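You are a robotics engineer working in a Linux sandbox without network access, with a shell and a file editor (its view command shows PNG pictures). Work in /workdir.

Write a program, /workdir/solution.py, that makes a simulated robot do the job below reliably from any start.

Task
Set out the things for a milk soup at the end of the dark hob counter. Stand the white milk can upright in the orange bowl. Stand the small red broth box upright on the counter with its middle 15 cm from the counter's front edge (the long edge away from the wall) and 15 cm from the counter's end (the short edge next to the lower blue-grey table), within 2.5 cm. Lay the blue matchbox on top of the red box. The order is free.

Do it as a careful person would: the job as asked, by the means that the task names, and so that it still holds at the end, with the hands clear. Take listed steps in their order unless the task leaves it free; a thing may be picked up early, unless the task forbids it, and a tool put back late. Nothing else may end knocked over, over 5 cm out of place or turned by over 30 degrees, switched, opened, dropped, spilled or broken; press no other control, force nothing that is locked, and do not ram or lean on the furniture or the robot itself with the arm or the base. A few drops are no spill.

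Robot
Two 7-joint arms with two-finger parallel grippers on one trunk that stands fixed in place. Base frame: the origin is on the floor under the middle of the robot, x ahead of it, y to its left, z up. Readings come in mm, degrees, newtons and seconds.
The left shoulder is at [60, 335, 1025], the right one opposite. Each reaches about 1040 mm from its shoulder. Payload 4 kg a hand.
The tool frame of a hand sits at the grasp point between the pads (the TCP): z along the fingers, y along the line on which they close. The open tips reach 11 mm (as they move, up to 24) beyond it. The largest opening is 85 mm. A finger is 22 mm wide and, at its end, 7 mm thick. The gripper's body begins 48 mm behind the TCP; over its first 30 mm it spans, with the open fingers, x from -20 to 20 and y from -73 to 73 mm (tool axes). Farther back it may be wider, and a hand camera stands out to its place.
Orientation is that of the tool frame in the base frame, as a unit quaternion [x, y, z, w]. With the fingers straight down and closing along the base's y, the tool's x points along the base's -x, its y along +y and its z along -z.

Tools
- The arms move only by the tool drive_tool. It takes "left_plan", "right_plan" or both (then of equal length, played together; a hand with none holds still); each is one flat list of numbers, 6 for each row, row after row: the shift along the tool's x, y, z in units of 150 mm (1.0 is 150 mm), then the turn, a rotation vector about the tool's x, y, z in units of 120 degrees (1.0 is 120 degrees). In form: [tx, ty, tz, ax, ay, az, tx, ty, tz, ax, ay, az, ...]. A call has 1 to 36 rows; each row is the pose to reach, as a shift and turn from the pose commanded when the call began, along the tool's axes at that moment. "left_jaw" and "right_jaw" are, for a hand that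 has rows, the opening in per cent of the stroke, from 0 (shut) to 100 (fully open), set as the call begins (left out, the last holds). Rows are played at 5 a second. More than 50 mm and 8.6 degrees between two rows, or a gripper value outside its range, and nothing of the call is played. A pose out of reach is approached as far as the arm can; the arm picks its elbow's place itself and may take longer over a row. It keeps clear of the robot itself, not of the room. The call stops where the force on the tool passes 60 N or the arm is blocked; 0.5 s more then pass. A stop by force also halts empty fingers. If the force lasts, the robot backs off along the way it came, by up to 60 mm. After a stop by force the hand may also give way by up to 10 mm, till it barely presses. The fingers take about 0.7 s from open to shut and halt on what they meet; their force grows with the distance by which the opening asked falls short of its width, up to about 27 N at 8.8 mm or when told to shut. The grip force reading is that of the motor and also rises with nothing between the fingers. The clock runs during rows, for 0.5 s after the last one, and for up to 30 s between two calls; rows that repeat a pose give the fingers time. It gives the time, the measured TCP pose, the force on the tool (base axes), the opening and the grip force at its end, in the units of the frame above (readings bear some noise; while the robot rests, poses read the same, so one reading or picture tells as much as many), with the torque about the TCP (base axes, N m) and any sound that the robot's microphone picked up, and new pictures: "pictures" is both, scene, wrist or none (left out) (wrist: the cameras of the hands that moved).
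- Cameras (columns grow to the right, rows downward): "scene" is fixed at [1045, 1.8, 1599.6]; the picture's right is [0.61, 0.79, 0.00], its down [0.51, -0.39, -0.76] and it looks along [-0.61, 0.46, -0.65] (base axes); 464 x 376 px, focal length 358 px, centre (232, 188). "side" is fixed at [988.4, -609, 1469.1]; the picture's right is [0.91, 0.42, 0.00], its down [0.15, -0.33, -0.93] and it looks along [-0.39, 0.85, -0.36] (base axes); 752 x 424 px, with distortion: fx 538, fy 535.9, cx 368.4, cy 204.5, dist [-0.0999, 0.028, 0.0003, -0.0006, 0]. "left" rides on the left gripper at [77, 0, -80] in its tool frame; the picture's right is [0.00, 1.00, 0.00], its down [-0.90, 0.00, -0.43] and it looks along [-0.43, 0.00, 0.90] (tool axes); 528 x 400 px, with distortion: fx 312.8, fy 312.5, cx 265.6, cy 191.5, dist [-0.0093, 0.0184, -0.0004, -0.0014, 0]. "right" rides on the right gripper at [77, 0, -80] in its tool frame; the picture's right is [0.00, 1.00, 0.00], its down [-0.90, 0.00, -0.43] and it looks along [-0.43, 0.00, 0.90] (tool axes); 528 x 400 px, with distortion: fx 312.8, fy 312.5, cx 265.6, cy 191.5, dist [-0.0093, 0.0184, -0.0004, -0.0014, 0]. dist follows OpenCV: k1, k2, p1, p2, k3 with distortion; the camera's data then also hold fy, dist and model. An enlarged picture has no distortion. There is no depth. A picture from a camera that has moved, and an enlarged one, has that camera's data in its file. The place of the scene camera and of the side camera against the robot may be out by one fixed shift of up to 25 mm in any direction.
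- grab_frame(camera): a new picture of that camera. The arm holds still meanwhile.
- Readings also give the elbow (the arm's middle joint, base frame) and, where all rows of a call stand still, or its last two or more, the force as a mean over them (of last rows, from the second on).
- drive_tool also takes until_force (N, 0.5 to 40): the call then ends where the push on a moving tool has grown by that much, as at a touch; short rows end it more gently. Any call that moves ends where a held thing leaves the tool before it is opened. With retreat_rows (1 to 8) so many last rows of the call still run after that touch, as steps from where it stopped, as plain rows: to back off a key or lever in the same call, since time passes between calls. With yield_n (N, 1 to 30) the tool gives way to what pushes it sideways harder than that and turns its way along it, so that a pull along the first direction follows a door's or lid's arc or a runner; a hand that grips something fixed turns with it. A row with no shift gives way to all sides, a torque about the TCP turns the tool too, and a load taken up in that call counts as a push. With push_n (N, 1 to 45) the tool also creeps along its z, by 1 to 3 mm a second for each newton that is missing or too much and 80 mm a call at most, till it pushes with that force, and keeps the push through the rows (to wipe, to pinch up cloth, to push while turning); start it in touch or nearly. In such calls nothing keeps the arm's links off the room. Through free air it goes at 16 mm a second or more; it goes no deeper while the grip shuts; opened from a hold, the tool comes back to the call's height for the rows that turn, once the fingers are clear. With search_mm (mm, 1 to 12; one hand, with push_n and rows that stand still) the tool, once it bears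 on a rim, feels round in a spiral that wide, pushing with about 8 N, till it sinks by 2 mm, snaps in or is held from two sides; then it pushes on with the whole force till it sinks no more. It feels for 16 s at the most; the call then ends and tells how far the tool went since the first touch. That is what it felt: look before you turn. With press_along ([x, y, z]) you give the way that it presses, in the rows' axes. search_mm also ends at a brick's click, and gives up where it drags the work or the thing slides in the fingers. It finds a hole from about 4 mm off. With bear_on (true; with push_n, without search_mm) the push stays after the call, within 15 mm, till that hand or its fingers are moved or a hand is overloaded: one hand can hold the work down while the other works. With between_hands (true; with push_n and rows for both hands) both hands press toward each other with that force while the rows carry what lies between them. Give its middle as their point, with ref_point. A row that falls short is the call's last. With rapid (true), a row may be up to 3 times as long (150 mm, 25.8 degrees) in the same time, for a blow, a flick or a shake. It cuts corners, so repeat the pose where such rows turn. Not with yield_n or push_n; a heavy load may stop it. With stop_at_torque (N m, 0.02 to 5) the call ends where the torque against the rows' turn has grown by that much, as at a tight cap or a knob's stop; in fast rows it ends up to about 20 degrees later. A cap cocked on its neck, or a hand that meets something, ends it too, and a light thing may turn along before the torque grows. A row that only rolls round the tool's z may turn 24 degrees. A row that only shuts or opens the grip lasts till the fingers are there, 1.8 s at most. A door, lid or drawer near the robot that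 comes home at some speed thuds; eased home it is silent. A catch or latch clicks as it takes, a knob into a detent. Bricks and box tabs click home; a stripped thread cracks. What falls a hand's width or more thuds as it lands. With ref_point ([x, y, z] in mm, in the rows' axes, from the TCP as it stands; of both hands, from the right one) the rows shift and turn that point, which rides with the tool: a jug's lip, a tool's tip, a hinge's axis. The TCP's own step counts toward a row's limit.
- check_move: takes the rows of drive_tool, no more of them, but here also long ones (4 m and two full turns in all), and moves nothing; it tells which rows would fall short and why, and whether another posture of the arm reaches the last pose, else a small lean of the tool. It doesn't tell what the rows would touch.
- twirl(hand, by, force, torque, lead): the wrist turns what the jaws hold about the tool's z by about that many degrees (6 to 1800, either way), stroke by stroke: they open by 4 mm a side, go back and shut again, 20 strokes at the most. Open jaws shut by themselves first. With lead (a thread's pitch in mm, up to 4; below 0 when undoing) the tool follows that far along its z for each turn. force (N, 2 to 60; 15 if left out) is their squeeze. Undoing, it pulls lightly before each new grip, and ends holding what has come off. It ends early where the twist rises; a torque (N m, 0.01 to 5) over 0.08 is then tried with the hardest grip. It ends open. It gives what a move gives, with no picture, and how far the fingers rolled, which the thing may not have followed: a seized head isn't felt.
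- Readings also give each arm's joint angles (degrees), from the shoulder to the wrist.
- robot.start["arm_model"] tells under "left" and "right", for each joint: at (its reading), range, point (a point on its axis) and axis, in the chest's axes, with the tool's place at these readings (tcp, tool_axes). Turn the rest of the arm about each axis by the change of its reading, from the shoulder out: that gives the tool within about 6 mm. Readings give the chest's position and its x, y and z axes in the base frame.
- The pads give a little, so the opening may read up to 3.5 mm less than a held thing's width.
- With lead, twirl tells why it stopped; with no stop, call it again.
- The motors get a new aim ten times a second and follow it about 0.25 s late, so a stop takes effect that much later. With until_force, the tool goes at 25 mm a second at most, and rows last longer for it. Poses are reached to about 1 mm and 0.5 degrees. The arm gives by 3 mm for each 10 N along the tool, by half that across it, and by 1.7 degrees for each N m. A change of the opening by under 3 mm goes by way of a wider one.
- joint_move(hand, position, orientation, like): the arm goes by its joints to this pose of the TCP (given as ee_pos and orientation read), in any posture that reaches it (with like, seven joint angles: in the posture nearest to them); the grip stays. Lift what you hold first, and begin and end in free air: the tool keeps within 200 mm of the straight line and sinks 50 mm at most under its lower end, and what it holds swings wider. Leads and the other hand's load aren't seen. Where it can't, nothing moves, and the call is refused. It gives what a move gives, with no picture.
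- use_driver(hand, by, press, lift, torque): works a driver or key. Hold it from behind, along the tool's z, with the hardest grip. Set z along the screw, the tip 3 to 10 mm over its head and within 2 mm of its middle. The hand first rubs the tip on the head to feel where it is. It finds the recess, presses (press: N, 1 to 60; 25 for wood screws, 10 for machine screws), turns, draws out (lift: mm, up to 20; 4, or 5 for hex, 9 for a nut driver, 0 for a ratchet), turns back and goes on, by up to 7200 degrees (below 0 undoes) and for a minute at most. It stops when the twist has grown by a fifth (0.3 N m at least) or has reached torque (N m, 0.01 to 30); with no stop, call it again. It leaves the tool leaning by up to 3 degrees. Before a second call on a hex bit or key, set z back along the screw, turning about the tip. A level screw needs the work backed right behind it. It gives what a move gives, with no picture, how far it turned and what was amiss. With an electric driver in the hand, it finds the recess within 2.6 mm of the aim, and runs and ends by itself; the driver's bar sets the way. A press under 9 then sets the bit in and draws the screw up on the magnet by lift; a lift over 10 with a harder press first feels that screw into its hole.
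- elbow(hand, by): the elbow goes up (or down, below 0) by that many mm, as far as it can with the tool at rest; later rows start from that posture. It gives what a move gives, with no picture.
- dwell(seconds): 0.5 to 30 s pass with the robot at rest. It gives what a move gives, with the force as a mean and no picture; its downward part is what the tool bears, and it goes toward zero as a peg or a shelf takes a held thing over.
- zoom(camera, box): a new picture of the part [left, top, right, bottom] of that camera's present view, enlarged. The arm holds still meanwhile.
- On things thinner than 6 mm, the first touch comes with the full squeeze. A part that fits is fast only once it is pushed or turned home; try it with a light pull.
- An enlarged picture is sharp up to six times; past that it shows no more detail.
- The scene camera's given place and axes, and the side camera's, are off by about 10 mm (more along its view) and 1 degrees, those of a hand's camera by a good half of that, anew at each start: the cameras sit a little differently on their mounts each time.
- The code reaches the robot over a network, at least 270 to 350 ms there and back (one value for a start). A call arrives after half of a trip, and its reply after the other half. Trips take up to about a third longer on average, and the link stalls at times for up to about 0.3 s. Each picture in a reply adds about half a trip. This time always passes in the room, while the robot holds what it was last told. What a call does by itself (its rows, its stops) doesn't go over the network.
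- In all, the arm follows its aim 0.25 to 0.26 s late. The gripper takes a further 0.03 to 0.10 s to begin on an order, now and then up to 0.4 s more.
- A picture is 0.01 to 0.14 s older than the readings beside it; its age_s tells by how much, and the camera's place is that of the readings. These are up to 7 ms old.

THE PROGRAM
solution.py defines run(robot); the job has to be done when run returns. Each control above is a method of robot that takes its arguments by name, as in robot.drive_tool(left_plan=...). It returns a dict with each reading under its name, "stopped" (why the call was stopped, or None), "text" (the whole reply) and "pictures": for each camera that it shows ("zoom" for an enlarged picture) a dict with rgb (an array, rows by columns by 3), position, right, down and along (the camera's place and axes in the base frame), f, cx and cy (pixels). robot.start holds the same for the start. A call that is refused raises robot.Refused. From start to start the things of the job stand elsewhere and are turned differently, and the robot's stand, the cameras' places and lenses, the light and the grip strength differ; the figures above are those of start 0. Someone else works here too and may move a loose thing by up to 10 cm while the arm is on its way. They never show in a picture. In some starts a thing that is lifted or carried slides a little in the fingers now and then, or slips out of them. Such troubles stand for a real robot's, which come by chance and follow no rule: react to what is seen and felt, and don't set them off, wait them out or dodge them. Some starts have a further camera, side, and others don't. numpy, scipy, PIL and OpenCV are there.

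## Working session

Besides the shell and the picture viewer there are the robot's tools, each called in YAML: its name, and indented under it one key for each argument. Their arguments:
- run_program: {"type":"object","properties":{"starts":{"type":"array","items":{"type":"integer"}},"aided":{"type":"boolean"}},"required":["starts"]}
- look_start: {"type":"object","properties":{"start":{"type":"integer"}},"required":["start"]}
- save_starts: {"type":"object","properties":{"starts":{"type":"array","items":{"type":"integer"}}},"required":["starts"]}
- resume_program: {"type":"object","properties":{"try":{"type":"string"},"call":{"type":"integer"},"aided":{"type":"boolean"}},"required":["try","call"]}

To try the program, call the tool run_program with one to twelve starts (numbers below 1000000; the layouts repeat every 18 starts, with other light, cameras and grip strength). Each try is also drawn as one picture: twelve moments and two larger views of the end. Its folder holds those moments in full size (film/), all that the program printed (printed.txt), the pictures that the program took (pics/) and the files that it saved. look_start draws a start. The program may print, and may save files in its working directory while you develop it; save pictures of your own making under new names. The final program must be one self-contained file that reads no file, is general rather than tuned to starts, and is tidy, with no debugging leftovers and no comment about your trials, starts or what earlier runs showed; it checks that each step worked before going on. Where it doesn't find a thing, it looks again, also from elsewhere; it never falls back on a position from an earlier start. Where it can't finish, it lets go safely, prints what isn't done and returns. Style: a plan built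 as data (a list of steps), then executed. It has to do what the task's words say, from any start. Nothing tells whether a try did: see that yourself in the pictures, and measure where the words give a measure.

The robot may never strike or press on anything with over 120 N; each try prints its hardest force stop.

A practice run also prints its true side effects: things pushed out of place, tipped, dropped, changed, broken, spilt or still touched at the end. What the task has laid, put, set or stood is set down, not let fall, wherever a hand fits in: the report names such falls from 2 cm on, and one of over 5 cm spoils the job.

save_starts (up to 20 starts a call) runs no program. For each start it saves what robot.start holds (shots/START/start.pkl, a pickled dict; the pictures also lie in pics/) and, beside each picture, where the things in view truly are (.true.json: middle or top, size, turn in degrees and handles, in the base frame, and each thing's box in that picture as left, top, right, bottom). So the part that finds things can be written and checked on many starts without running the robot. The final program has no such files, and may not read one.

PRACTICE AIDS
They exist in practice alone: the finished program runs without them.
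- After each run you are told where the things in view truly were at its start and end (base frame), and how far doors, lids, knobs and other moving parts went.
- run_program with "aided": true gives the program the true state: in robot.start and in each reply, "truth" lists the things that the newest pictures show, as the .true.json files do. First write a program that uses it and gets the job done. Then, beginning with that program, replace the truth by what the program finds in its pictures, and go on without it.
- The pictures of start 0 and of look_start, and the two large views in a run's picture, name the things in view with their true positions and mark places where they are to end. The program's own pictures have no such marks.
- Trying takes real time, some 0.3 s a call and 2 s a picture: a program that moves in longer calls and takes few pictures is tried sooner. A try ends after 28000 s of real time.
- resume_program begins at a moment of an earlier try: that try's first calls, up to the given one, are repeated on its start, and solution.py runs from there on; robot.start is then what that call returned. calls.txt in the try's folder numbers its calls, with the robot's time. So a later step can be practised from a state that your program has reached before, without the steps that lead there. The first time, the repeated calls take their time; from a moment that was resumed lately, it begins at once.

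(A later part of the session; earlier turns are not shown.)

```bash
cd /workdir && ls dev dev/parts && wc -l dev/parts/* && cat dev/build.sh && cat dev/parts/5_plan.py
```

```text
dev:
brief.py
build.sh
c_show.py
collect_corner.py
collect_pick.py
corner
crop.py
edit.py
final_v1.py
final_v2.py
fitshow.py
hook_all.py
hook_drop.py
hook_late.py
hook_slide.py
hook_topple.py
ih_fit.py
ih_prof.py
ih_show.py
ih_show2.py
ih_tex.py
inhand.pkl
inhand.py
lib0.py
lid.pkl
mont.py
outs.sh
overlay.py
parts
parts_v2
parts_v3
pick.pkl
profiles.pkl
proto.py
show.py
slips.py
sol.py
tags.py
tail.py
test_close.py
test_corner.py
test_corner2.py
test_corner3.py
test_fits.py
test_fixed.py
test_guess.py
test_hand.py
test_hidden.py
test_lid.py
test_looks.py
test_mem.py
test_size.py
test_still.py
test_vision.py
tile.py
util.py

dev/parts:
1_head.py
2_vision.py
3_corner.py
4_arms.py
5_plan.py
6_job.py
  250 dev/parts/1_head.py
  333 dev/parts/2_vision.py
   71 dev/parts/3_corner.py
  133 dev/parts/4_arms.py
  365 dev/parts/5_plan.py
  409 dev/parts/6_job.py
 1561 total
#!/bin/bash
cd /workdir; cat dev/parts/[1-6]_*.py > solution.py; [ "$1" = dev ] && cat dev/tail.py >> solution.py
[ -n "$2" ] && python - "$2" <<'PY'
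import sys; s=open('solution.py').read(); open('solution.py','w').write(s.replace('#HOOK',open(sys.argv[1]).read()))
PY
python -c "import ast;ast.parse(open('/workdir/solution.py').read())"; wc -l solution.py


# ---------------------------------------------------------------- what is where

class Load:
    """A thing in a hand. `tool` is the tool's pose in the thing's frame; it leaves `grip` if the thing slides."""

    def __init__(self, name, move, marks, refuge):
        self.name, self.hand, self.width, self.marks = name, move.hand, move.width, marks
        self.grip = self.tool = move.tool
        self.refuge = refuge  # a pose in which it can safely be set down
        self.label, self.sag = KINDS[name].label, SAG_SHARE * KINDS[name].size[2]

    def points(self, tools):
        return carried(tools @ np.linalg.inv(self.tool), skin(self.name))


def body(tools, load=None):
    """Points on a hand in these poses and on its load."""
    if not load:
        return carried(tools, hand_points(int(STROKE)))
    return np.concatenate([carried(tools, hand_points(load.width)), load.points(tools)], -2)


class Kitchen:
    """Where the counter and the things are believed to be."""

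    def __init__(self):
        self.level, self.counter, self.things = USUAL_WORKTOP, None, {}

    def without(self, *names):
        return {other: pose for other, pose in self.things.items() if other not in names}

    def note(self, name, pose):
        """Takes over a thing's measured pose; what rests on it is taken to have gone along."""
        for rider, carrier in CARRIERS.items():
            if carrier == name and self.rests_on(rider, carrier, 30):
                self.things[rider] = shift(place(pose - self.things[name]) * (1, 1, 0)) @ self.things[rider]
        self.things[name] = pose

    def is_news(self, name, pose, beyond):
        known = self.things.get(name)
        return known is None or mismatch(name, known, pose) > beyond or known[:3, 2] @ pose[:3, 2] < 0

    def on_counter(self, point, onto_hob=150):
        if self.counter is None:
            return 200 < point[0] < 1150 and abs(point[1]) < 850
        x, y, _ = seen_from(self.counter, point)
        return -20 < x < COUNTER_DEPTH + 20 and -20 < y < FREE_LENGTH + onto_hob

    def counter_places(self, xs, ys):
        return carried(self.counter, np.array(list(itertools.product(xs, ys, [0.0]))))

    def wall_room(self, points):
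        if self.counter is None:
            return np.full(points.shape[:-2], np.inf)
        return COUNTER_DEPTH - seen_from(self.counter, points)[..., 0].max(-1)

    def room(self, points, *ignoring):
        """How far each set of points stays from the things, the hob and what stands past the end."""
        distances = [distance_to(name, pose, points) for name, pose in self.without(*ignoring).items()]
        if self.counter is not None:
            _, y, z = np.moveaxis(seen_from(self.counter, points), -1, 0)
            distances += [np.maximum(z - HOB_HEIGHT, FREE_LENGTH - y), np.maximum(z - TABLE_CLUTTER, y + 40)]
        return np.min(distances, (0, -1)) if distances else np.full(points.shape[:-2], np.inf)

    def lifts_to_clear(self, tools, load):
        """How far a hand in each of these poses, with its load if any, must rise to pass safely."""
        points = body(tools, load)
        lifts = np.maximum(self.level + (CARRY_HEIGHT if load else SAFE_HEIGHT) - points[..., 2].min(1), 0)
        if load:
            points = np.hstack([points, load.points(tools) - UP * load.sag])
        tight = np.ones(len(points), bool)
        while tight.any():
            tight[tight] = self.room(points[tight] + UP * lifts[tight, None, None], load and load.name) < CARRY_MARGIN
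            lifts += 6 * tight
        return lifts

    def seat(self, where):
        """The middle of the surface that is to carry a thing."""
        if where == "spot":
            return self.counter @ shift((*SPOT, 0))
        pose = self.things[where]
        height = BOWL_FLOOR - half_height(where, pose) if where == "bowl" else half_height(where, pose)
        return shift(place(pose) + UP * height) @ turn("z", bearing(pose[:3, 0]))

    def open_from_above(self, name, poses, where=None):
        """Those of these poses into which a thing can be lowered, meeting nothing but what is to carry it."""
        rooms = [self.room(carried(shift(UP * height) @ poses, skin(name)), name, where) for height in (0, 25, 50)]
        return poses[np.min(rooms, 0) > 4]

    def goals(self, name, where):
        """The poses in which a thing may end there."""
        turns = turn("z", (0, 180) if name == "match" else range(0, 360, 15))
        return self.open_from_above(name, self.seat(where) @ shift(UP * half_size(name)[2]) @ turns, where)

    def rests_on(self, name, where, within):
        if name not in self.things or where not in self.things and where != "spot":
            return False
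        pose = self.things[name]
        offset = place(pose) - UP * half_height(name, pose) - place(self.seat(where))
        return length(offset[:2]) < within and abs(offset[2]) < 6

    def in_place(self, name, where):
        return self.rests_on(name, where, TOLERANCE[where]) and self.things[name][2, 2] > 0.98

    def free_places(self, name):
        """Poses in which a thing can be set down for the time being, well away from all else.

        They come in groups by attitude, from upright to the way the thing lies now.
        """
        spot, now = place(self.seat("spot")), attitude(self.things[name])
        points = [point for point in self.counter_places(range(100, 451, 70), range(90, 400, 70))
                  if name != "match" or length(point - spot) > 120]
        points.sort(key=lambda point: -min(self.room(point + np.outer((10, 50), UP), name), 130))
        rests = [[np.eye(4)]]
        if now[2, 2] < -0.5:  # what lies upside down is turned over in two halves
            rests.append(turn("x", (90, -90)))
        if now[2, 2] < 0.98:
            rests.append([now])
        groups = [[resting(name, shift(point) @ turn("z", heading) @ rest, self.level)
                   for point in points[:5] for heading in range(0, 360, 30) for rest in group] for group in rests]
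        return [self.open_from_above(name, np.array(group)) for group in groups]

    def cover(self, view, name, level):
        """A view's depth map of all that can hide a thing that rests on this level."""
        return view.depth_map({other: pose for other, pose in self.without(name).items()
                               if pose[2, 3] + half_height(other, pose) > level + 5})

    def find_in(self, view, name, near=None, reach=100):
        """A thing's best fit in a view: where it was, where its colour shows, or around a point."""
        if KINDS[name].colour:
            lift = UP * half_size(name)[2]
            seeds = [point - lift for point in patches(view, name, self.level + lift[2]) if self.on_counter(point)]
            seeds, span = seeds[:4], 30
        else:  # the can is known by its round outline alone, so the hob with its rings is left out
            seeds = np.r_[near[:2], self.level] + grid(FLAT, reach, 100)
            seeds, span = [seed for seed in seeds if self.on_counter(seed, onto_hob=0)], 48
        fits = search(view, name, seeds, self.cover(view, name, self.level), rest_attitudes(name), span)
        if CARRIERS.get(name) in self.things:
            seat = place(self.seat(CARRIERS[name]))
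            fits += search(view, name, [seat], self.cover(view, name, seat[2]), [np.eye(4)], 18)
        fits = [fit._replace(score=fit.score - 0.1 * (abs(fit.pose[2, 2]) < 0.98)) for fit in fits]
        known = self.things.get(name)
        if known is not None:
            fit = refine(view, name, known, self.cover(view, name, underside(name, known)))
            fits.append(fit._replace(score=fit.score + 0.03))
        fits = [fit._replace(score=fit.score - stray_colour(view, name, fit.pose)) for fit in fits if fit.seen > 0.15]
        if not fits:
            return NOT_FOUND
        fit = max(fits, key=lambda f: f.score)
        cover = self.cover(view, name, underside(name, fit.pose))
        return fit._replace(pose=right_way_up(view, name, fit.pose, fit.pose if known is None else known, cover))

    def still_there(self, view, name):
        """False when a view shows that a thing is no longer where it was."""
        known = self.things[name]
        here = best_nearby(view, name, known, self.cover(view, name, self.level), 2, ZERO, NO_TURN)
        if here.seen > 0.3 and here.match > SURE_MATCH:
            return True
        fit = self.find_in(view, name, place(known), reach=0)
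        if here.seen > 0.3:
            return fit.match > FAINT_MATCH and apart(fit.pose, known)[0] < (12 if here.seen > 0.5 else 20)
        return fit.match < SURE_MATCH or fit.seen < 0.25 or apart(fit.pose, known)[0] < 20

    def notice_changes(self, view, besides=None):
        """Follows the coloured things that a view shows clearly in a new place."""
        for name in COLOURED:
            if name != besides:
                fit = self.find_in(view, name)
                if fit.score > 0.5 and fit.seen > 0.7 and self.is_news(name, fit.pose, 8):
                    self.note(name, fit.pose)


# ---------------------------------------------------------------- choosing how to hold and move

Grips = namedtuple("Grips", "tool width cost")  # tool: the tool's pose in the thing's frame
Move = namedtuple("Move", "hand tool width goal")


def opening_for(width):
    return int(min(width + 18, STROKE))


def hover(tools):
    """The pose from which the fingers go in, and to which they back out."""
    return shift(UP * 35) @ tools @ shift(-UP * 50)


@lru_cache
def grips(name):
    """All ways to hold a thing with the palm clear of it, each with a cost for being less secure."""
    half = half_size(name)
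    found = []
    if name == "can":
        sides, twins = [np.eye(4)], turn("z", range(0, 360, 15))
        offsets = [(along, 0, 3) for along in range(-32, 33, 4)]
    else:
        sides, twins = [np.eye(4), turn("z", 90), turn("x", 90)], None
        offsets = itertools.product([0], range(-18, 19, 9), np.arange(0, 38, 1.5))
    along, aside, back = np.transpose(list(offsets))
    for side in sides:
        width = int(2 * half @ np.abs(side[:3, 1]).round())
        pitches = turn("y", np.arange(0, 360, 7.5 if name == "can" else 10))[:, None]
        tools = (shift(UP * along[:, None]) @ side @ pitches @ shift(np.c_[aside, 0 * aside, -back])).reshape(-1, 4, 4)
        palm = np.vstack([block((-20, -30, -52), (20, 30, -48), 10), block((58, -18, -90), (108, 18, -70), 19)])
        pad = block((-11, 0, -24), (11, 0, 9), 3) + UP * finger_advance(width)
        if name == "can":
            cost = np.abs(np.tile(along, len(pitches))) / 10
        else:
            cover = ramp(distance_to(name, np.eye(4), carried(tools, pad)), 1.5, -1.5).mean(1)
            lever = np.abs(np.tile(aside, len(pitches)))
            cost = np.where(cover > 0.15, 0.8 / (cover + 0.01) + lever / 7 + width / 20, np.inf)
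        usable = np.isfinite(cost) & (distance_to(name, np.eye(4), carried(tools, palm)).min(1) > 5)
        for twin in twins if name == "can" else side @ turn("z", (0, 180)) @ side.T:
            found.append((twin @ tools[usable], np.full(usable.sum(), width), cost[usable]))
    return Grips(*(np.concatenate(column) for column in zip(*found)))


class Planner:
    """Chooses poses and paths that the arms reach and that keep clear of everything."""

    def __init__(self, arms, kitchen):
        self.arms, self.kitchen = arms, kitchen
        self.failed = []  # tool poses of moves that went wrong; others are tried first

    def look_pose(self, hand, target, distance, slant, roll):
        """The easiest tool pose from which the hand's camera sees a target beyond the fingers."""
        outward = bearing(target - self.arms.shoulders[hand])
        swerve, more_slant, farther = np.transpose(list(itertools.product(
            (0, -20, 20, -45, 45, -70, 70), range(-30, 41, 10), (0, 40, 90))))
        sights = shift(target) @ turn("z", outward + swerve) @ turn("y", -slant - more_slant) @ FINGERS_DOWN
        eyes = sights @ shift(-UP * (distance + farther)[:, None]) @ turn("z", 90 + roll) @ turn("x", -12)
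        tools = eyes @ np.linalg.inv(self.arms.eyes[hand])
        points = body(tools)
        clear = (points[..., 2].min(1) > self.kitchen.level + SAFE_HEIGHT - 10) & (self.kitchen.wall_room(points) > 25)
        costs = self.arms.strain(hand, tools) + np.abs(swerve) / 20 + np.abs(more_slant) / 8 + farther / 30
        costs = np.where(clear, costs, np.inf)
        return costs.min(), tools[costs.argmin()]

    def route(self, hand, goal, load=None):
        """A path to a goal: over all things when empty; with a load low, around them and to just above the goal."""
        line, kitchen = self.arms.line(hand, goal), self.kitchen
        bow = np.outer(np.sin(np.linspace(0, np.pi, len(line))), unit(np.cross(UP, line[-1, :3] - line[0, :3])))
        options = []
        for detour in (0, -60, 60, -120, 120, -180, 180):
            path = line + np.c_[bow * detour, np.zeros((len(line), 4))]
            if load:
                path[:, 2] = line[:, 2].min()
            lifts = ndimage.maximum_filter1d(kitchen.lifts_to_clear(from_state(path), load), 3)
            path[:, 2] += lifts
            cost = abs(detour) / 8 + lifts.mean() + 3 * self.arms.strain(hand, from_state(path)).max()
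            cost += 10 * max(0, 10 - kitchen.wall_room(body(from_state(path), load)).min())
            if load:
                cost += 3 * max(0, 70 - seen_from(kitchen.counter, path[:, :3])[:, :2].min())
            options.append((cost, path))
            if cost < 10:
                break
        path = np.vstack([line[:1], min(options, key=lambda option: option[0])[1], line[-1:]])
        if load:
            path[-1, 2] = min(path[-2, 2], path[-1, 2] + load.sag + 8)
        return path

    def stopover(self, load, goal):
        """The last place on the way to a goal where a load could be set down, if there is one."""
        kitchen, name = self.kitchen, load.name
        for point in np.linspace(place(goal), place(kitchen.things[name]), 25):
            pose = resting(name, shift(point) @ attitude(goal), kitchen.level)
            tool = pose @ load.tool
            if (kitchen.room(load.points(tool), name) > 30 and self.crowding(name, tool, load.width) < 1
                    and self.arms.strain(load.hand, tool) < OUT_OF_REACH):
                return pose
        return None

    def slide_way(self, load, way):
        """As much of this way as the bowl can be slid by the can in it."""
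        ways = np.linspace(0 * way, way, 21)
        tools, bowls = shift(ways) @ self.arms.pose(load.hand), shift(ways) @ self.kitchen.things["bowl"]
        room = self.kitchen.room(np.hstack([body(tools, load), carried(bowls, skin("bowl"))]), "can", "bowl")
        blocked = (room < min(room[0] - 1, 5)) | (self.arms.strain(load.hand, tools) > OUT_OF_REACH)
        return ways[max(blocked.argmax() - 1, 0) if blocked.any() else -1]

    def reach_costs(self, hand, pose, holds):
        """Per grip: how hard it is for this hand to hold a thing in this pose."""
        costs = np.full(len(holds.cost), np.inf)
        rise = pose[2] @ holds.tool
        tilt = np.degrees(np.arccos(np.clip(-rise[:, 2], -1, 1)))
        tips = rise[:, 2] * (11 + finger_advance(holds.width)) - 11 * np.abs(rise[:, 0])
        lowest = rise[:, 3] + np.minimum(tips, (rise[:, :3] @ HAND_CORNERS.T).min(1))
        fit = (np.abs(rise[:, 1]) < 0.1) & (tilt < 81) & (rise[:, 0] > -0.55) & (lowest > self.kitchen.level + 2.5)
        if fit.any():
            tools = pose @ holds.tool[fit]
            strain = np.maximum(self.arms.strain(hand, tools), self.arms.strain(hand, hover(tools)))
            costs[fit] = np.where(strain < OUT_OF_REACH, strain + tilt[fit] / 35 - np.minimum(rise[fit, 0], 0), np.inf)
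            for tool in self.failed:
                distance, angle = apart(tools, tool)
                costs[fit] += 1.5 * (distance < 25) * (angle < 20)
        return costs

    def crowding(self, name, tool, width):
        """A cost for how near the hand comes to anything else as it goes in and shuts."""
        points = np.vstack([carried(tool, hand_points(width)),
                            *carried(np.linspace(tool, hover(tool), 4), hand_points(opening_for(width)))])
        room = min(self.kitchen.room(points, name), self.kitchen.wall_room(points))
        if room < 2 or points[:, 2].min() < self.kitchen.level + 2:
            return np.inf
        return 10 * ramp(room, 14, 2) ** 2

    def best_move(self, name, goals, hand_costs, goal_costs=0):
        """The best hand, grip and goal to bring a thing to one of the goals."""
        if not len(goals):
            return None
        start, holds, hands = self.kitchen.things[name], grips(name), list(hand_costs)
        picks = np.array([hand_costs[hand] + holds.cost + self.reach_costs(hand, start, holds) for hand in hands])
        usable = np.isfinite(picks).any(0)
        holds = Grips(*(column[usable] for column in holds))
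        costs = np.array([[self.reach_costs(hand, goal, holds) for hand in hands] for goal in goals]) + picks[:, usable]
        costs += np.reshape(goal_costs, (-1, 1, 1))

        @lru_cache(None)
        def crowding(goal, grip):
            return self.crowding(name, (start if goal is None else goals[goal]) @ holds.tool[grip], holds.width[grip])

        best, least = None, np.inf
        for index in np.argsort(costs, axis=None):
            goal, hand, grip = np.unravel_index(index, costs.shape)
            cost = costs[goal, hand, grip]
            if cost >= least or crowding.cache_info().currsize > (600 if best else 4000):
                break
            cost += crowding(None, grip)
            if cost < least and cost + crowding(goal, grip) < least:
                least = cost + crowding(goal, grip)
                best = Move(hands[hand], holds.tool[grip], holds.width[grip], goals[goal])
        return best

    def onward_costs(self, name, stages, goals, hand):
        """Per stage: how hard it is for this hand to bring a thing from there to one of the goals."""
        holds = grips(name)
        ends = np.array([self.reach_costs(hand, goal, holds) for goal in goals]) + holds.cost

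        @lru_cache(None)
        def finish(grip):
            return min(ends[goal, grip] + self.crowding(name, goals[goal] @ holds.tool[grip], holds.width[grip])
                       for goal in ends[:, grip].argsort()[:3])

        def onward(stage):
            starts = self.reach_costs(hand, stage, holds)
            for grip in (starts + ends.min(0)).argsort()[:30]:
                if np.isfinite(starts[grip]) and np.isfinite(finish(grip)):
                    crowding = self.crowding(name, stage @ holds.tool[grip], holds.width[grip])
                    if np.isfinite(crowding):
                        return starts[grip] + crowding + finish(grip)
            return np.inf

        return [onward(stage) for stage in stages]

    def move_by_stage(self, name, goals, hand_costs):
        """A move to a free place from which a new grip leads on toward the goals."""
        for stages in filter(len, self.kitchen.free_places(name)):
            onward = np.min([self.onward_costs(name, stages, goals, hand) for hand in hand_costs], 0)
            move = self.best_move(name, stages, hand_costs, onward)
            if move:
                return move
            goals = stages
        return None
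```

```bash
cd /workdir && cat dev/parts/6_job.py
```

```text
# ---------------------------------------------------------------- the steps

class Job:
    """Each step of the plan is a method that returns once its result has been seen to hold."""

    def __init__(self, robot):
        self.arms, self.kitchen = Arms(robot), Kitchen()
        self.planner = Planner(self.arms, self.kitchen)
        self.hands, self.out = list(HANDS), list(HANDS)  # fit for work; not parked
        self.load = None
        self.set_by_hand, self.regrips, self.lifts = set(), Counter(), 0
        self.alarms = {}  # where a thing stood when a check last said that it had moved
        self.bowl_home = None  # where the bowl stood when the can fell, if it did
        self.calibration_views, self.dice = [], np.random.default_rng(0)

    # ---- getting about

    def travel(self, hand, goal, opening):
        for other in self.out[:]:
            if other != hand or self.arms.winding(hand) > 1:
                self.park(other)
        self.out = [hand]
        self.arms.drive(hand, self.planner.route(hand, goal), 38, opening=opening, settle=3)

    def park(self, hand):
        outward = shift(self.arms.shoulders[hand]) @ turn("z", 35 * SIDE[hand])
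        goal = outward @ shift((430, 0, 135)) @ FINGERS_DOWN
        self.arms.drive(hand, self.planner.route(hand, goal), 38)
        if self.arms.winding(hand) > 0.45:
            self.arms.unwind(hand, goal)
        self.out.remove(hand)

    def clear_hands(self):
        for hand in self.out[:]:
            self.park(hand)

    def hand_costs(self):
        """The hands that may be used; the one at work is preferred."""
        return {hand: 0.0 if hand in self.out else 1.5 for hand in self.hands}

    # ---- looking

    def look(self, target, distance, slant, roll, hands=None):
        """A hand camera's view of a point, or None if no hand can get one."""
        options = []
        for hand, extra in (hands or self.hand_costs()).items():
            cost, tool = self.planner.look_pose(hand, target, distance, slant, roll)
            options.append((cost + extra, hand, tool))
        cost, hand, tool = min(options, key=lambda option: option[0])
        if cost >= OUT_OF_REACH:
            return None
        self.travel(hand, tool, STROKE)
        return self.arms.view(hand)

    def spot_from_afar(self, views, name):
        """Where the fixed cameras seem to show a thing, the likeliest place first."""
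        middle = self.kitchen.counter_places([340], [250])[0] if name == "can" else None
        fits = [self.kitchen.find_in(view, name, middle, reach=300) for view in views]
        return [fit for fit in sorted(fits, key=lambda f: -f.score) if fit.match > 0.2]

    def leads(self, name):
        """Places to look for a thing, each with the wide looks to begin with."""
        known = [place(self.kitchen.things[name])] if name in self.kitchen.things else []
        for point in known:
            yield point, []
        self.clear_hands()
        for fit in self.spot_from_afar([self.arms.view(camera) for camera in self.arms.fixed_cameras], name):
            yield place(fit.pose), []
        for point in known:
            yield point, [(380, 0, 60)]
        for point in self.kitchen.counter_places((140, 340, 540), (110, 350)):
            yield point, [(400, 5, 0)]

    def locate(self, name):
        """Measures a thing's pose from close by, searching for it if it has gone.

        A pose other than the known one counts only once a look from another angle confirms it.
        """
        kitchen, doubt = self.kitchen, 7 if self.arms.mounts else 30
        for point, wide_looks in self.leads(name):
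            for way in wide_looks + CLOSE_LOOKS:
                view, wide = self.look(point, *way), way in wide_looks
                fit = kitchen.find_in(view, name, point, reach=200 if wide else 100) if view else NOT_FOUND
                if fit.match < (GOOD_MATCH if wide else FAINT_MATCH):
                    break
                if fit.match < GOOD_MATCH:
                    continue
                confirmed = not wide and not kitchen.is_news(name, fit.pose, doubt)
                point = place(fit.pose)
                kitchen.note(name, fit.pose)
                kitchen.notice_changes(view, besides=name)
                if confirmed:
                    return view
        raise Setback(f"the {KINDS[name].label} was not found")

    def find_things(self):
        """Rough places of the coloured things and of the counter, from the fixed cameras if they show them."""
        kitchen = self.kitchen
        views = [self.arms.view(camera) for camera in self.arms.fixed_cameras]
        for name in COLOURED:
            for fit in self.spot_from_afar(views, name)[:1]:
                kitchen.things[name] = resting(name, shift(place(fit.pose)), kitchen.level)
        if not kitchen.things:
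            views = [self.look(np.array([600, y, kitchen.level]), 420, 10, 0) for y in (-200, 100, 400)]
            views = [view for view in views if view]
            for view in views:
                kitchen.notice_changes(view)
        if not kitchen.things:
            raise Setback("none of the things is in view")
        kitchen.counter, _ = best_corner(views, kitchen.level, kitchen.things)

    def calibrate(self):
        """Sees the things from several sides to learn how the hand cameras sit."""
        kitchen = self.kitchen
        self.calibration_views += [self.locate(name) for name in ("bowl", "broth", "match")]
        for hand in sorted(HANDS, key=lambda hand: hand not in self.out):
            for name, *way in CALIBRATION_LOOKS:
                view = name in kitchen.things and self.look(place(kitchen.things[name]), *way, hands={hand: 0})
                if view:
                    kitchen.notice_changes(view)
                    self.calibration_views.append(view)
        for _ in range(2):
            self.fit_cameras(kitchen.level, doubt=3.0)

    def fit_cameras(self, level, doubt):
        kitchen = self.kitchen
        seen = [sighting for view in self.calibration_views for sighting in sightings(view, kitchen.things)]
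        if len(seen) < 8:
            raise Setback("too few clear views to calibrate the cameras")
        mounts, level, places, misses = adjust(seen, level, doubt)
        agreeing = {sighting[0] for sighting, miss in zip(seen, misses) if miss < 2.5}
        hands = [hand for hand in HANDS if sum(view.camera == hand for view in agreeing) >= 4]
        if not hands:
            raise Setback("the views from the hand cameras do not agree")
        self.hands, kitchen.level, kitchen.counter[2, 3] = hands, level, level
        self.arms.mounts.update(mounts)
        for name, pose in kitchen.things.items():
            offset = np.r_[places.get(name, pose[:2, 3]) - pose[:2, 3], 0]
            kitchen.things[name] = resting(name, shift(offset) @ pose, level)

    def find_corner(self):
        """Looks down at the counter's corner until fresh views show it where the earlier ones did.

        No look is repeated, since two views from one place would agree on edges at any height.
        """
        kitchen, spot, earlier = self.kitchen, shift((*SPOT, 0)), list(self.calibration_views)
        for repeat in range(3):
            expected, support = best_corner(earlier, kitchen.level, kitchen.things)
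            aim = expected if min(support) > GOOD_SUPPORT or repeat else kitchen.counter
            points = carried(aim, np.c_[CORNER_LOOKS + self.dice.uniform(-25, 25, (3, 2)), np.zeros(3)])
            roll = self.dice.uniform(-25, 25) * repeat
            fresh = [view for view in (self.look(point, 380, 0, roll) for point in points) if view]
            earlier += fresh
            if len(fresh) > 1:
                found, support = best_corner(fresh, kitchen.level, kitchen.things)
                if min(support) > GOOD_SUPPORT and apart(expected @ spot, found @ spot)[0] < 10:
                    kitchen.counter, _ = best_corner(earlier, kitchen.level, kitchen.things)
                    return
        raise Setback("the counter's corner was not found")

    def feel_counter(self):
        """Touches a bare place lightly with the shut fingers, to know the counter's height exactly."""
        kitchen, options = self.kitchen, []
        for point, (hand, extra) in itertools.product(kitchen.counter_places((100, 150, 220), (100, 150, 220)),
                                                      self.hand_costs().items()):
            tool = shift(point + UP * SHUT_TIPS) @ turn("z", bearing(point - self.arms.shoulders[hand])) @ FINGERS_DOWN
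            room = kitchen.room(carried(tool, hand_points(0)))
            options.append((extra + self.arms.strain(hand, tool) - min(room, 90) / 10, hand, tool))
        _, hand, tool = min(options, key=lambda option: option[0])
        self.travel(hand, shift(UP * 70) @ tool, 0)
        if not any(self.arms.move(hand, shift(UP * height) @ tool, step, touch=2.5, settle=0)
                   for height, step in ((12, 5), (-12, 1))):
            raise Setback("the fingers did not meet the counter")
        level = self.arms.pose(hand)[2, 3] - SHUT_TIPS
        self.arms.move(hand, shift(UP * 40) @ tool, 12)
        if abs(level - kitchen.level) > 11:
            raise Setback("the fingers met something other than the counter")
        self.fit_cameras(level, doubt=0.1)

    # ---- handling

    def check_load(self):
        load = self.load
        self.kitchen.things[load.name] = self.arms.pose(load.hand) @ np.linalg.inv(load.tool)
        if abs(self.arms.gap(load.hand) - load.width) > 6:
            raise Setback(f"the {load.label} slipped")

    def watch_load(self):
        """Takes a view of the load, notes if it has slid down in the fingers, and gives that view."""
        self.check_load()
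        load = self.load
        view, tool = self.arms.view(load.hand), self.arms.pose(load.hand)
        gripped = tool @ np.linalg.inv(load.grip)
        slide = load.marks.slide(view, gripped, tool)
        load.tool = np.linalg.inv(shift(slide) @ gripped) @ tool if slide[2] < -4 else load.grip
        self.check_load()
        return view

    def check_grip(self):
        """Breaks off a carry after a long slide, unless that has been done too often with this thing."""
        load = self.load
        if apart(load.tool, load.grip)[0] > LONG_SLIDE and self.regrips[load.name] < REGRIPS:
            self.regrips[load.name] += 1
            raise Setback(f"the {load.label} slid in the fingers")

    def check_place(self, name, check, seems_there):
        """Breaks off if a thing seems to have moved, unless the same check has proved wrong about this place."""
        earlier = self.alarms.get((name, check))
        if not seems_there and (earlier is None or self.kitchen.is_news(name, earlier, 5)):
            self.alarms[name, check] = self.kitchen.things[name]
            raise Setback(f"the {KINDS[name].label} has moved")

    def pick(self, name, move):
        """Grips a thing and lifts it just off its ground; gives the hand camera's view."""
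        kitchen, arms, hand = self.kitchen, self.arms, move.hand
        origin, label = kitchen.things[name], KINDS[name].label
        grasp = origin @ move.tool
        self.travel(hand, hover(grasp), opening_for(move.width))
        arms.check_arrival(hand, hover(grasp))
        self.check_place(name, "on the way", kitchen.still_there(arms.view(hand), name))
        if arms.move(hand, grasp, 5, touch=6):
            raise Setback(f"the fingers met something on the way to the {label}")
        self.check_place(name, "between the fingers", kitchen.still_there(arms.view(hand), name))
        arms.set_jaws(hand, 0)
        if abs(arms.gap(hand) - move.width) > 4:
            arms.set_jaws(hand, opening_for(move.width))
            raise Setback(f"the fingers did not get hold of the {label}")
        view, gripped = arms.view(hand), arms.pose(hand) @ np.linalg.inv(move.tool)
        self.load = Load(name, move, Marks(view, name, gripped, kitchen.cover(view, name, kitchen.level)), origin)
        self.set_by_hand.discard(name)
        self.lifts += 1
        ways = UP * CARRY_HEIGHT + grid(FLAT, 0 if kitchen.rests_on(name, "bowl", 40) else 20, 10)
        room = np.minimum(kitchen.room(body(shift(ways) @ grasp, self.load), name), 4)
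        arms.move(hand, shift(ways[np.argmax(room - length(ways) / 10)]) @ arms.pose(hand), 8)
        view = self.watch_load()
        self.check_grip()
        return view

    def bring_over(self, goal):
        """Carries the load to straight above a goal; gives the hand camera's view."""
        hand = self.load.hand
        path = self.planner.route(hand, goal @ self.load.tool, self.load)
        self.arms.drive(hand, path, 20, settle=3)
        self.arms.check_arrival(hand, from_state(path[-1]))
        return self.watch_load()

    def lower(self, goal):
        """Lowers the load until it bears on something, which must be what is to carry it."""
        load, end = self.load, goal @ self.load.tool
        for height, step in ((10, 4.5), ((goal @ load.grip - end)[2, 3] - 9, 1.5)):
            touched = self.arms.move(load.hand, shift(UP * height) @ end, step, touch=3, settle=0)
            self.check_load()
            if touched:
                break
        else:
            raise Setback(f"nothing took the weight of the {load.label}")
        self.watch_load()
        early = (self.kitchen.things[load.name] - goal)[2, 3]
        if early > 14:
            raise Setback(f"the {load.label} met something {early:.0f} mm too high")

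    def slide_bowl_home(self, goal):
        """Undoes a shove that the falling can gave the bowl, by the can that is now in it; gives the new goal."""
        kitchen, hand, tool = self.kitchen, self.load.hand, self.arms.pose(self.load.hand)
        way = self.planner.slide_way(self.load, place(self.bowl_home - kitchen.things["bowl"]) * (1, 1, 0))
        if length(way) > 25:
            self.arms.move(hand, shift(UP * 3) @ tool, 2)
            self.arms.move(hand, shift(UP * 3 + way) @ tool, 4, touch=6)
            slid = shift(place(self.arms.pose(hand) - tool) * (1, 1, 0))
            kitchen.things["bowl"] = slid @ kitchen.things["bowl"]
            goal = self.load.refuge = slid @ goal
            self.lower(goal)
        self.bowl_home = None
        return goal

    def let_go(self, goal):
        load, self.load = self.load, None
        self.kitchen.things[load.name] = goal
        self.arms.set_jaws(load.hand, opening_for(load.width))
        self.arms.move(load.hand, hover(self.arms.pose(load.hand)), 12, settle=0)

    def load_onto(self, name, move, carrier):
        """Brings a thing over its carrier, after a last look at both from beside it, where a fall is short."""
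        kitchen = self.kitchen
        before = self.spot_from_afar([self.arms.view("scene")], carrier)
        view = self.pick(name, move)
        stopover = self.planner.stopover(self.load, move.goal)
        if stopover is not None:
            view = self.bring_over(stopover)
            self.load.refuge = stopover
            self.check_grip()
        after = self.spot_from_afar([self.arms.view("scene")], carrier)
        shifted = any(new.match > 0.45 and apart(old.pose, new.pose)[0] > 30 for old in before for new in after)
        self.check_place(carrier, "from afar", not shifted)
        self.check_place(carrier, "from beside", kitchen.still_there(view, carrier))
        self.check_place(carrier, "from above", kitchen.still_there(self.bring_over(move.goal), carrier))

    def transfer(self, name, move, where):
        """Picks a thing up and sets it down at the move's goal."""
        self.planner.failed += [self.kitchen.things[name] @ move.tool, move.goal @ move.tool]
        if where in KINDS:
            self.load_onto(name, move, where)
        else:
            self.pick(name, move)
            self.bring_over(move.goal)
        self.lower(move.goal)
        self.let_go(self.slide_bowl_home(move.goal) if where == "bowl" and self.bowl_home is not None else move.goal)
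        self.set_by_hand.add(name)
        self.planner.failed.clear()

    def next_move(self, name, where):
        """Which thing to move next so that this one gets to its place, how, and onto what."""
        kitchen, planner = self.kitchen, self.planner
        if name == "broth" and (kitchen.rests_on("match", "broth", 45) or kitchen.rests_on("match", "spot", 75)):
            self.locate("match")
            return "match", planner.best_move("match", kitchen.free_places("match")[-1], self.hand_costs()), None
        goals = kitchen.goals(name, where)
        if not len(goals):
            raise Setback(f"something else is in the place of the {KINDS[name].label}")
        move = planner.best_move(name, goals, self.hand_costs())
        if move:
            return name, move, where
        return name, planner.move_by_stage(name, goals, self.hand_costs()), None

    def put(self, name, where):
        """Brings a thing to its place, by way of free spots if no single grip will do."""
        for _ in range(MOVES):
            if where in KINDS:
                self.locate(where)
            self.locate(name)
            if name in self.set_by_hand and self.kitchen.in_place(name, where):
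                return
            thing, move, onto = self.next_move(name, where)
            if not move:
                raise Setback(f"there is no safe way to take the {KINDS[thing].label}")
            self.transfer(thing, move, onto)
        raise Setback(f"the {KINDS[name].label} does not stay in its place")

    def straight_below(self):
        """The pose in which the load would rest on the counter under the hand."""
        load = self.load
        middle = place(self.arms.pose(load.hand) @ np.linalg.inv(load.tool))
        return resting(load.name, shift(middle) @ attitude(self.kitchen.things[load.name]), self.kitchen.level)

    def still_loaded(self):
        """Whether a hand holds something; if that has fallen, notes where to look for it."""
        if self.load and self.arms.gap(self.load.hand) < 10:
            if self.load.name == "can" and self.bowl_home is None:
                self.bowl_home = self.kitchen.things["bowl"]
            self.kitchen.things[self.load.name], self.load = self.straight_below(), None
        return bool(self.load)

    def recover(self):
        """Sets down what a hand may hold, in its refuge or else where it is, and takes the hand away."""
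        if self.still_loaded() and length((self.straight_below() - self.load.refuge)[:2, 3]) > 8:
            try:
                self.bring_over(self.load.refuge)
            except Setback as trouble:
                print("While taking it back:", trouble)
                self.load.refuge = self.straight_below()
        if self.still_loaded():
            try:
                self.lower(self.load.refuge)
            except Setback as trouble:
                print("While setting it down:", trouble)
            self.let_go(self.load.refuge)
        for hand in self.out:
            tool = self.arms.pose(hand)
            lack = self.kitchen.level + SAFE_HEIGHT - carried(tool, hand_points(self.arms.gap(hand)))[:, 2].min()
            if lack > 0:
                self.arms.drive(hand, self.arms.line(hand, shift(UP * lack) @ tool), 12)
        self.clear_hands()

    def attempt(self, step, *arguments):
        """Does one step, starting it afresh after a setback; tells whether it worked."""
        for number in range(TRIES):
            try:
                if number:
                    self.recover()
                getattr(self, step)(*arguments)
                return True
            except Setback as trouble:
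                print(f"Setback in {' '.join((step, *arguments))}: {trouble}")
        try:
            self.recover()
        except Setback as trouble:
            print("While letting go:", trouble)
        return False


def run(robot):
    job, undone = Job(robot), []
    if not all(job.attempt(*step) for step in PREPARATION):
        undone += TASK
    for _ in range(ROUNDS):  # the round in which nothing has to be lifted is the final check
        lifts = job.lifts
        for step in (step for step in TASK if step not in undone):
            lacks_carrier = any(step[2] == earlier[1] for earlier in undone)
            if lacks_carrier or not job.attempt(*step):
                undone.append(step)
        if job.lifts == lifts:
            break
    undone += [step for step in FINISH if not job.attempt(*step)]
    for step in undone:
        print("Not done:", *step)
    if not undone:
        print("Done: the can stands in the bowl, the broth box on its spot and the matchbox lies on top.")
```

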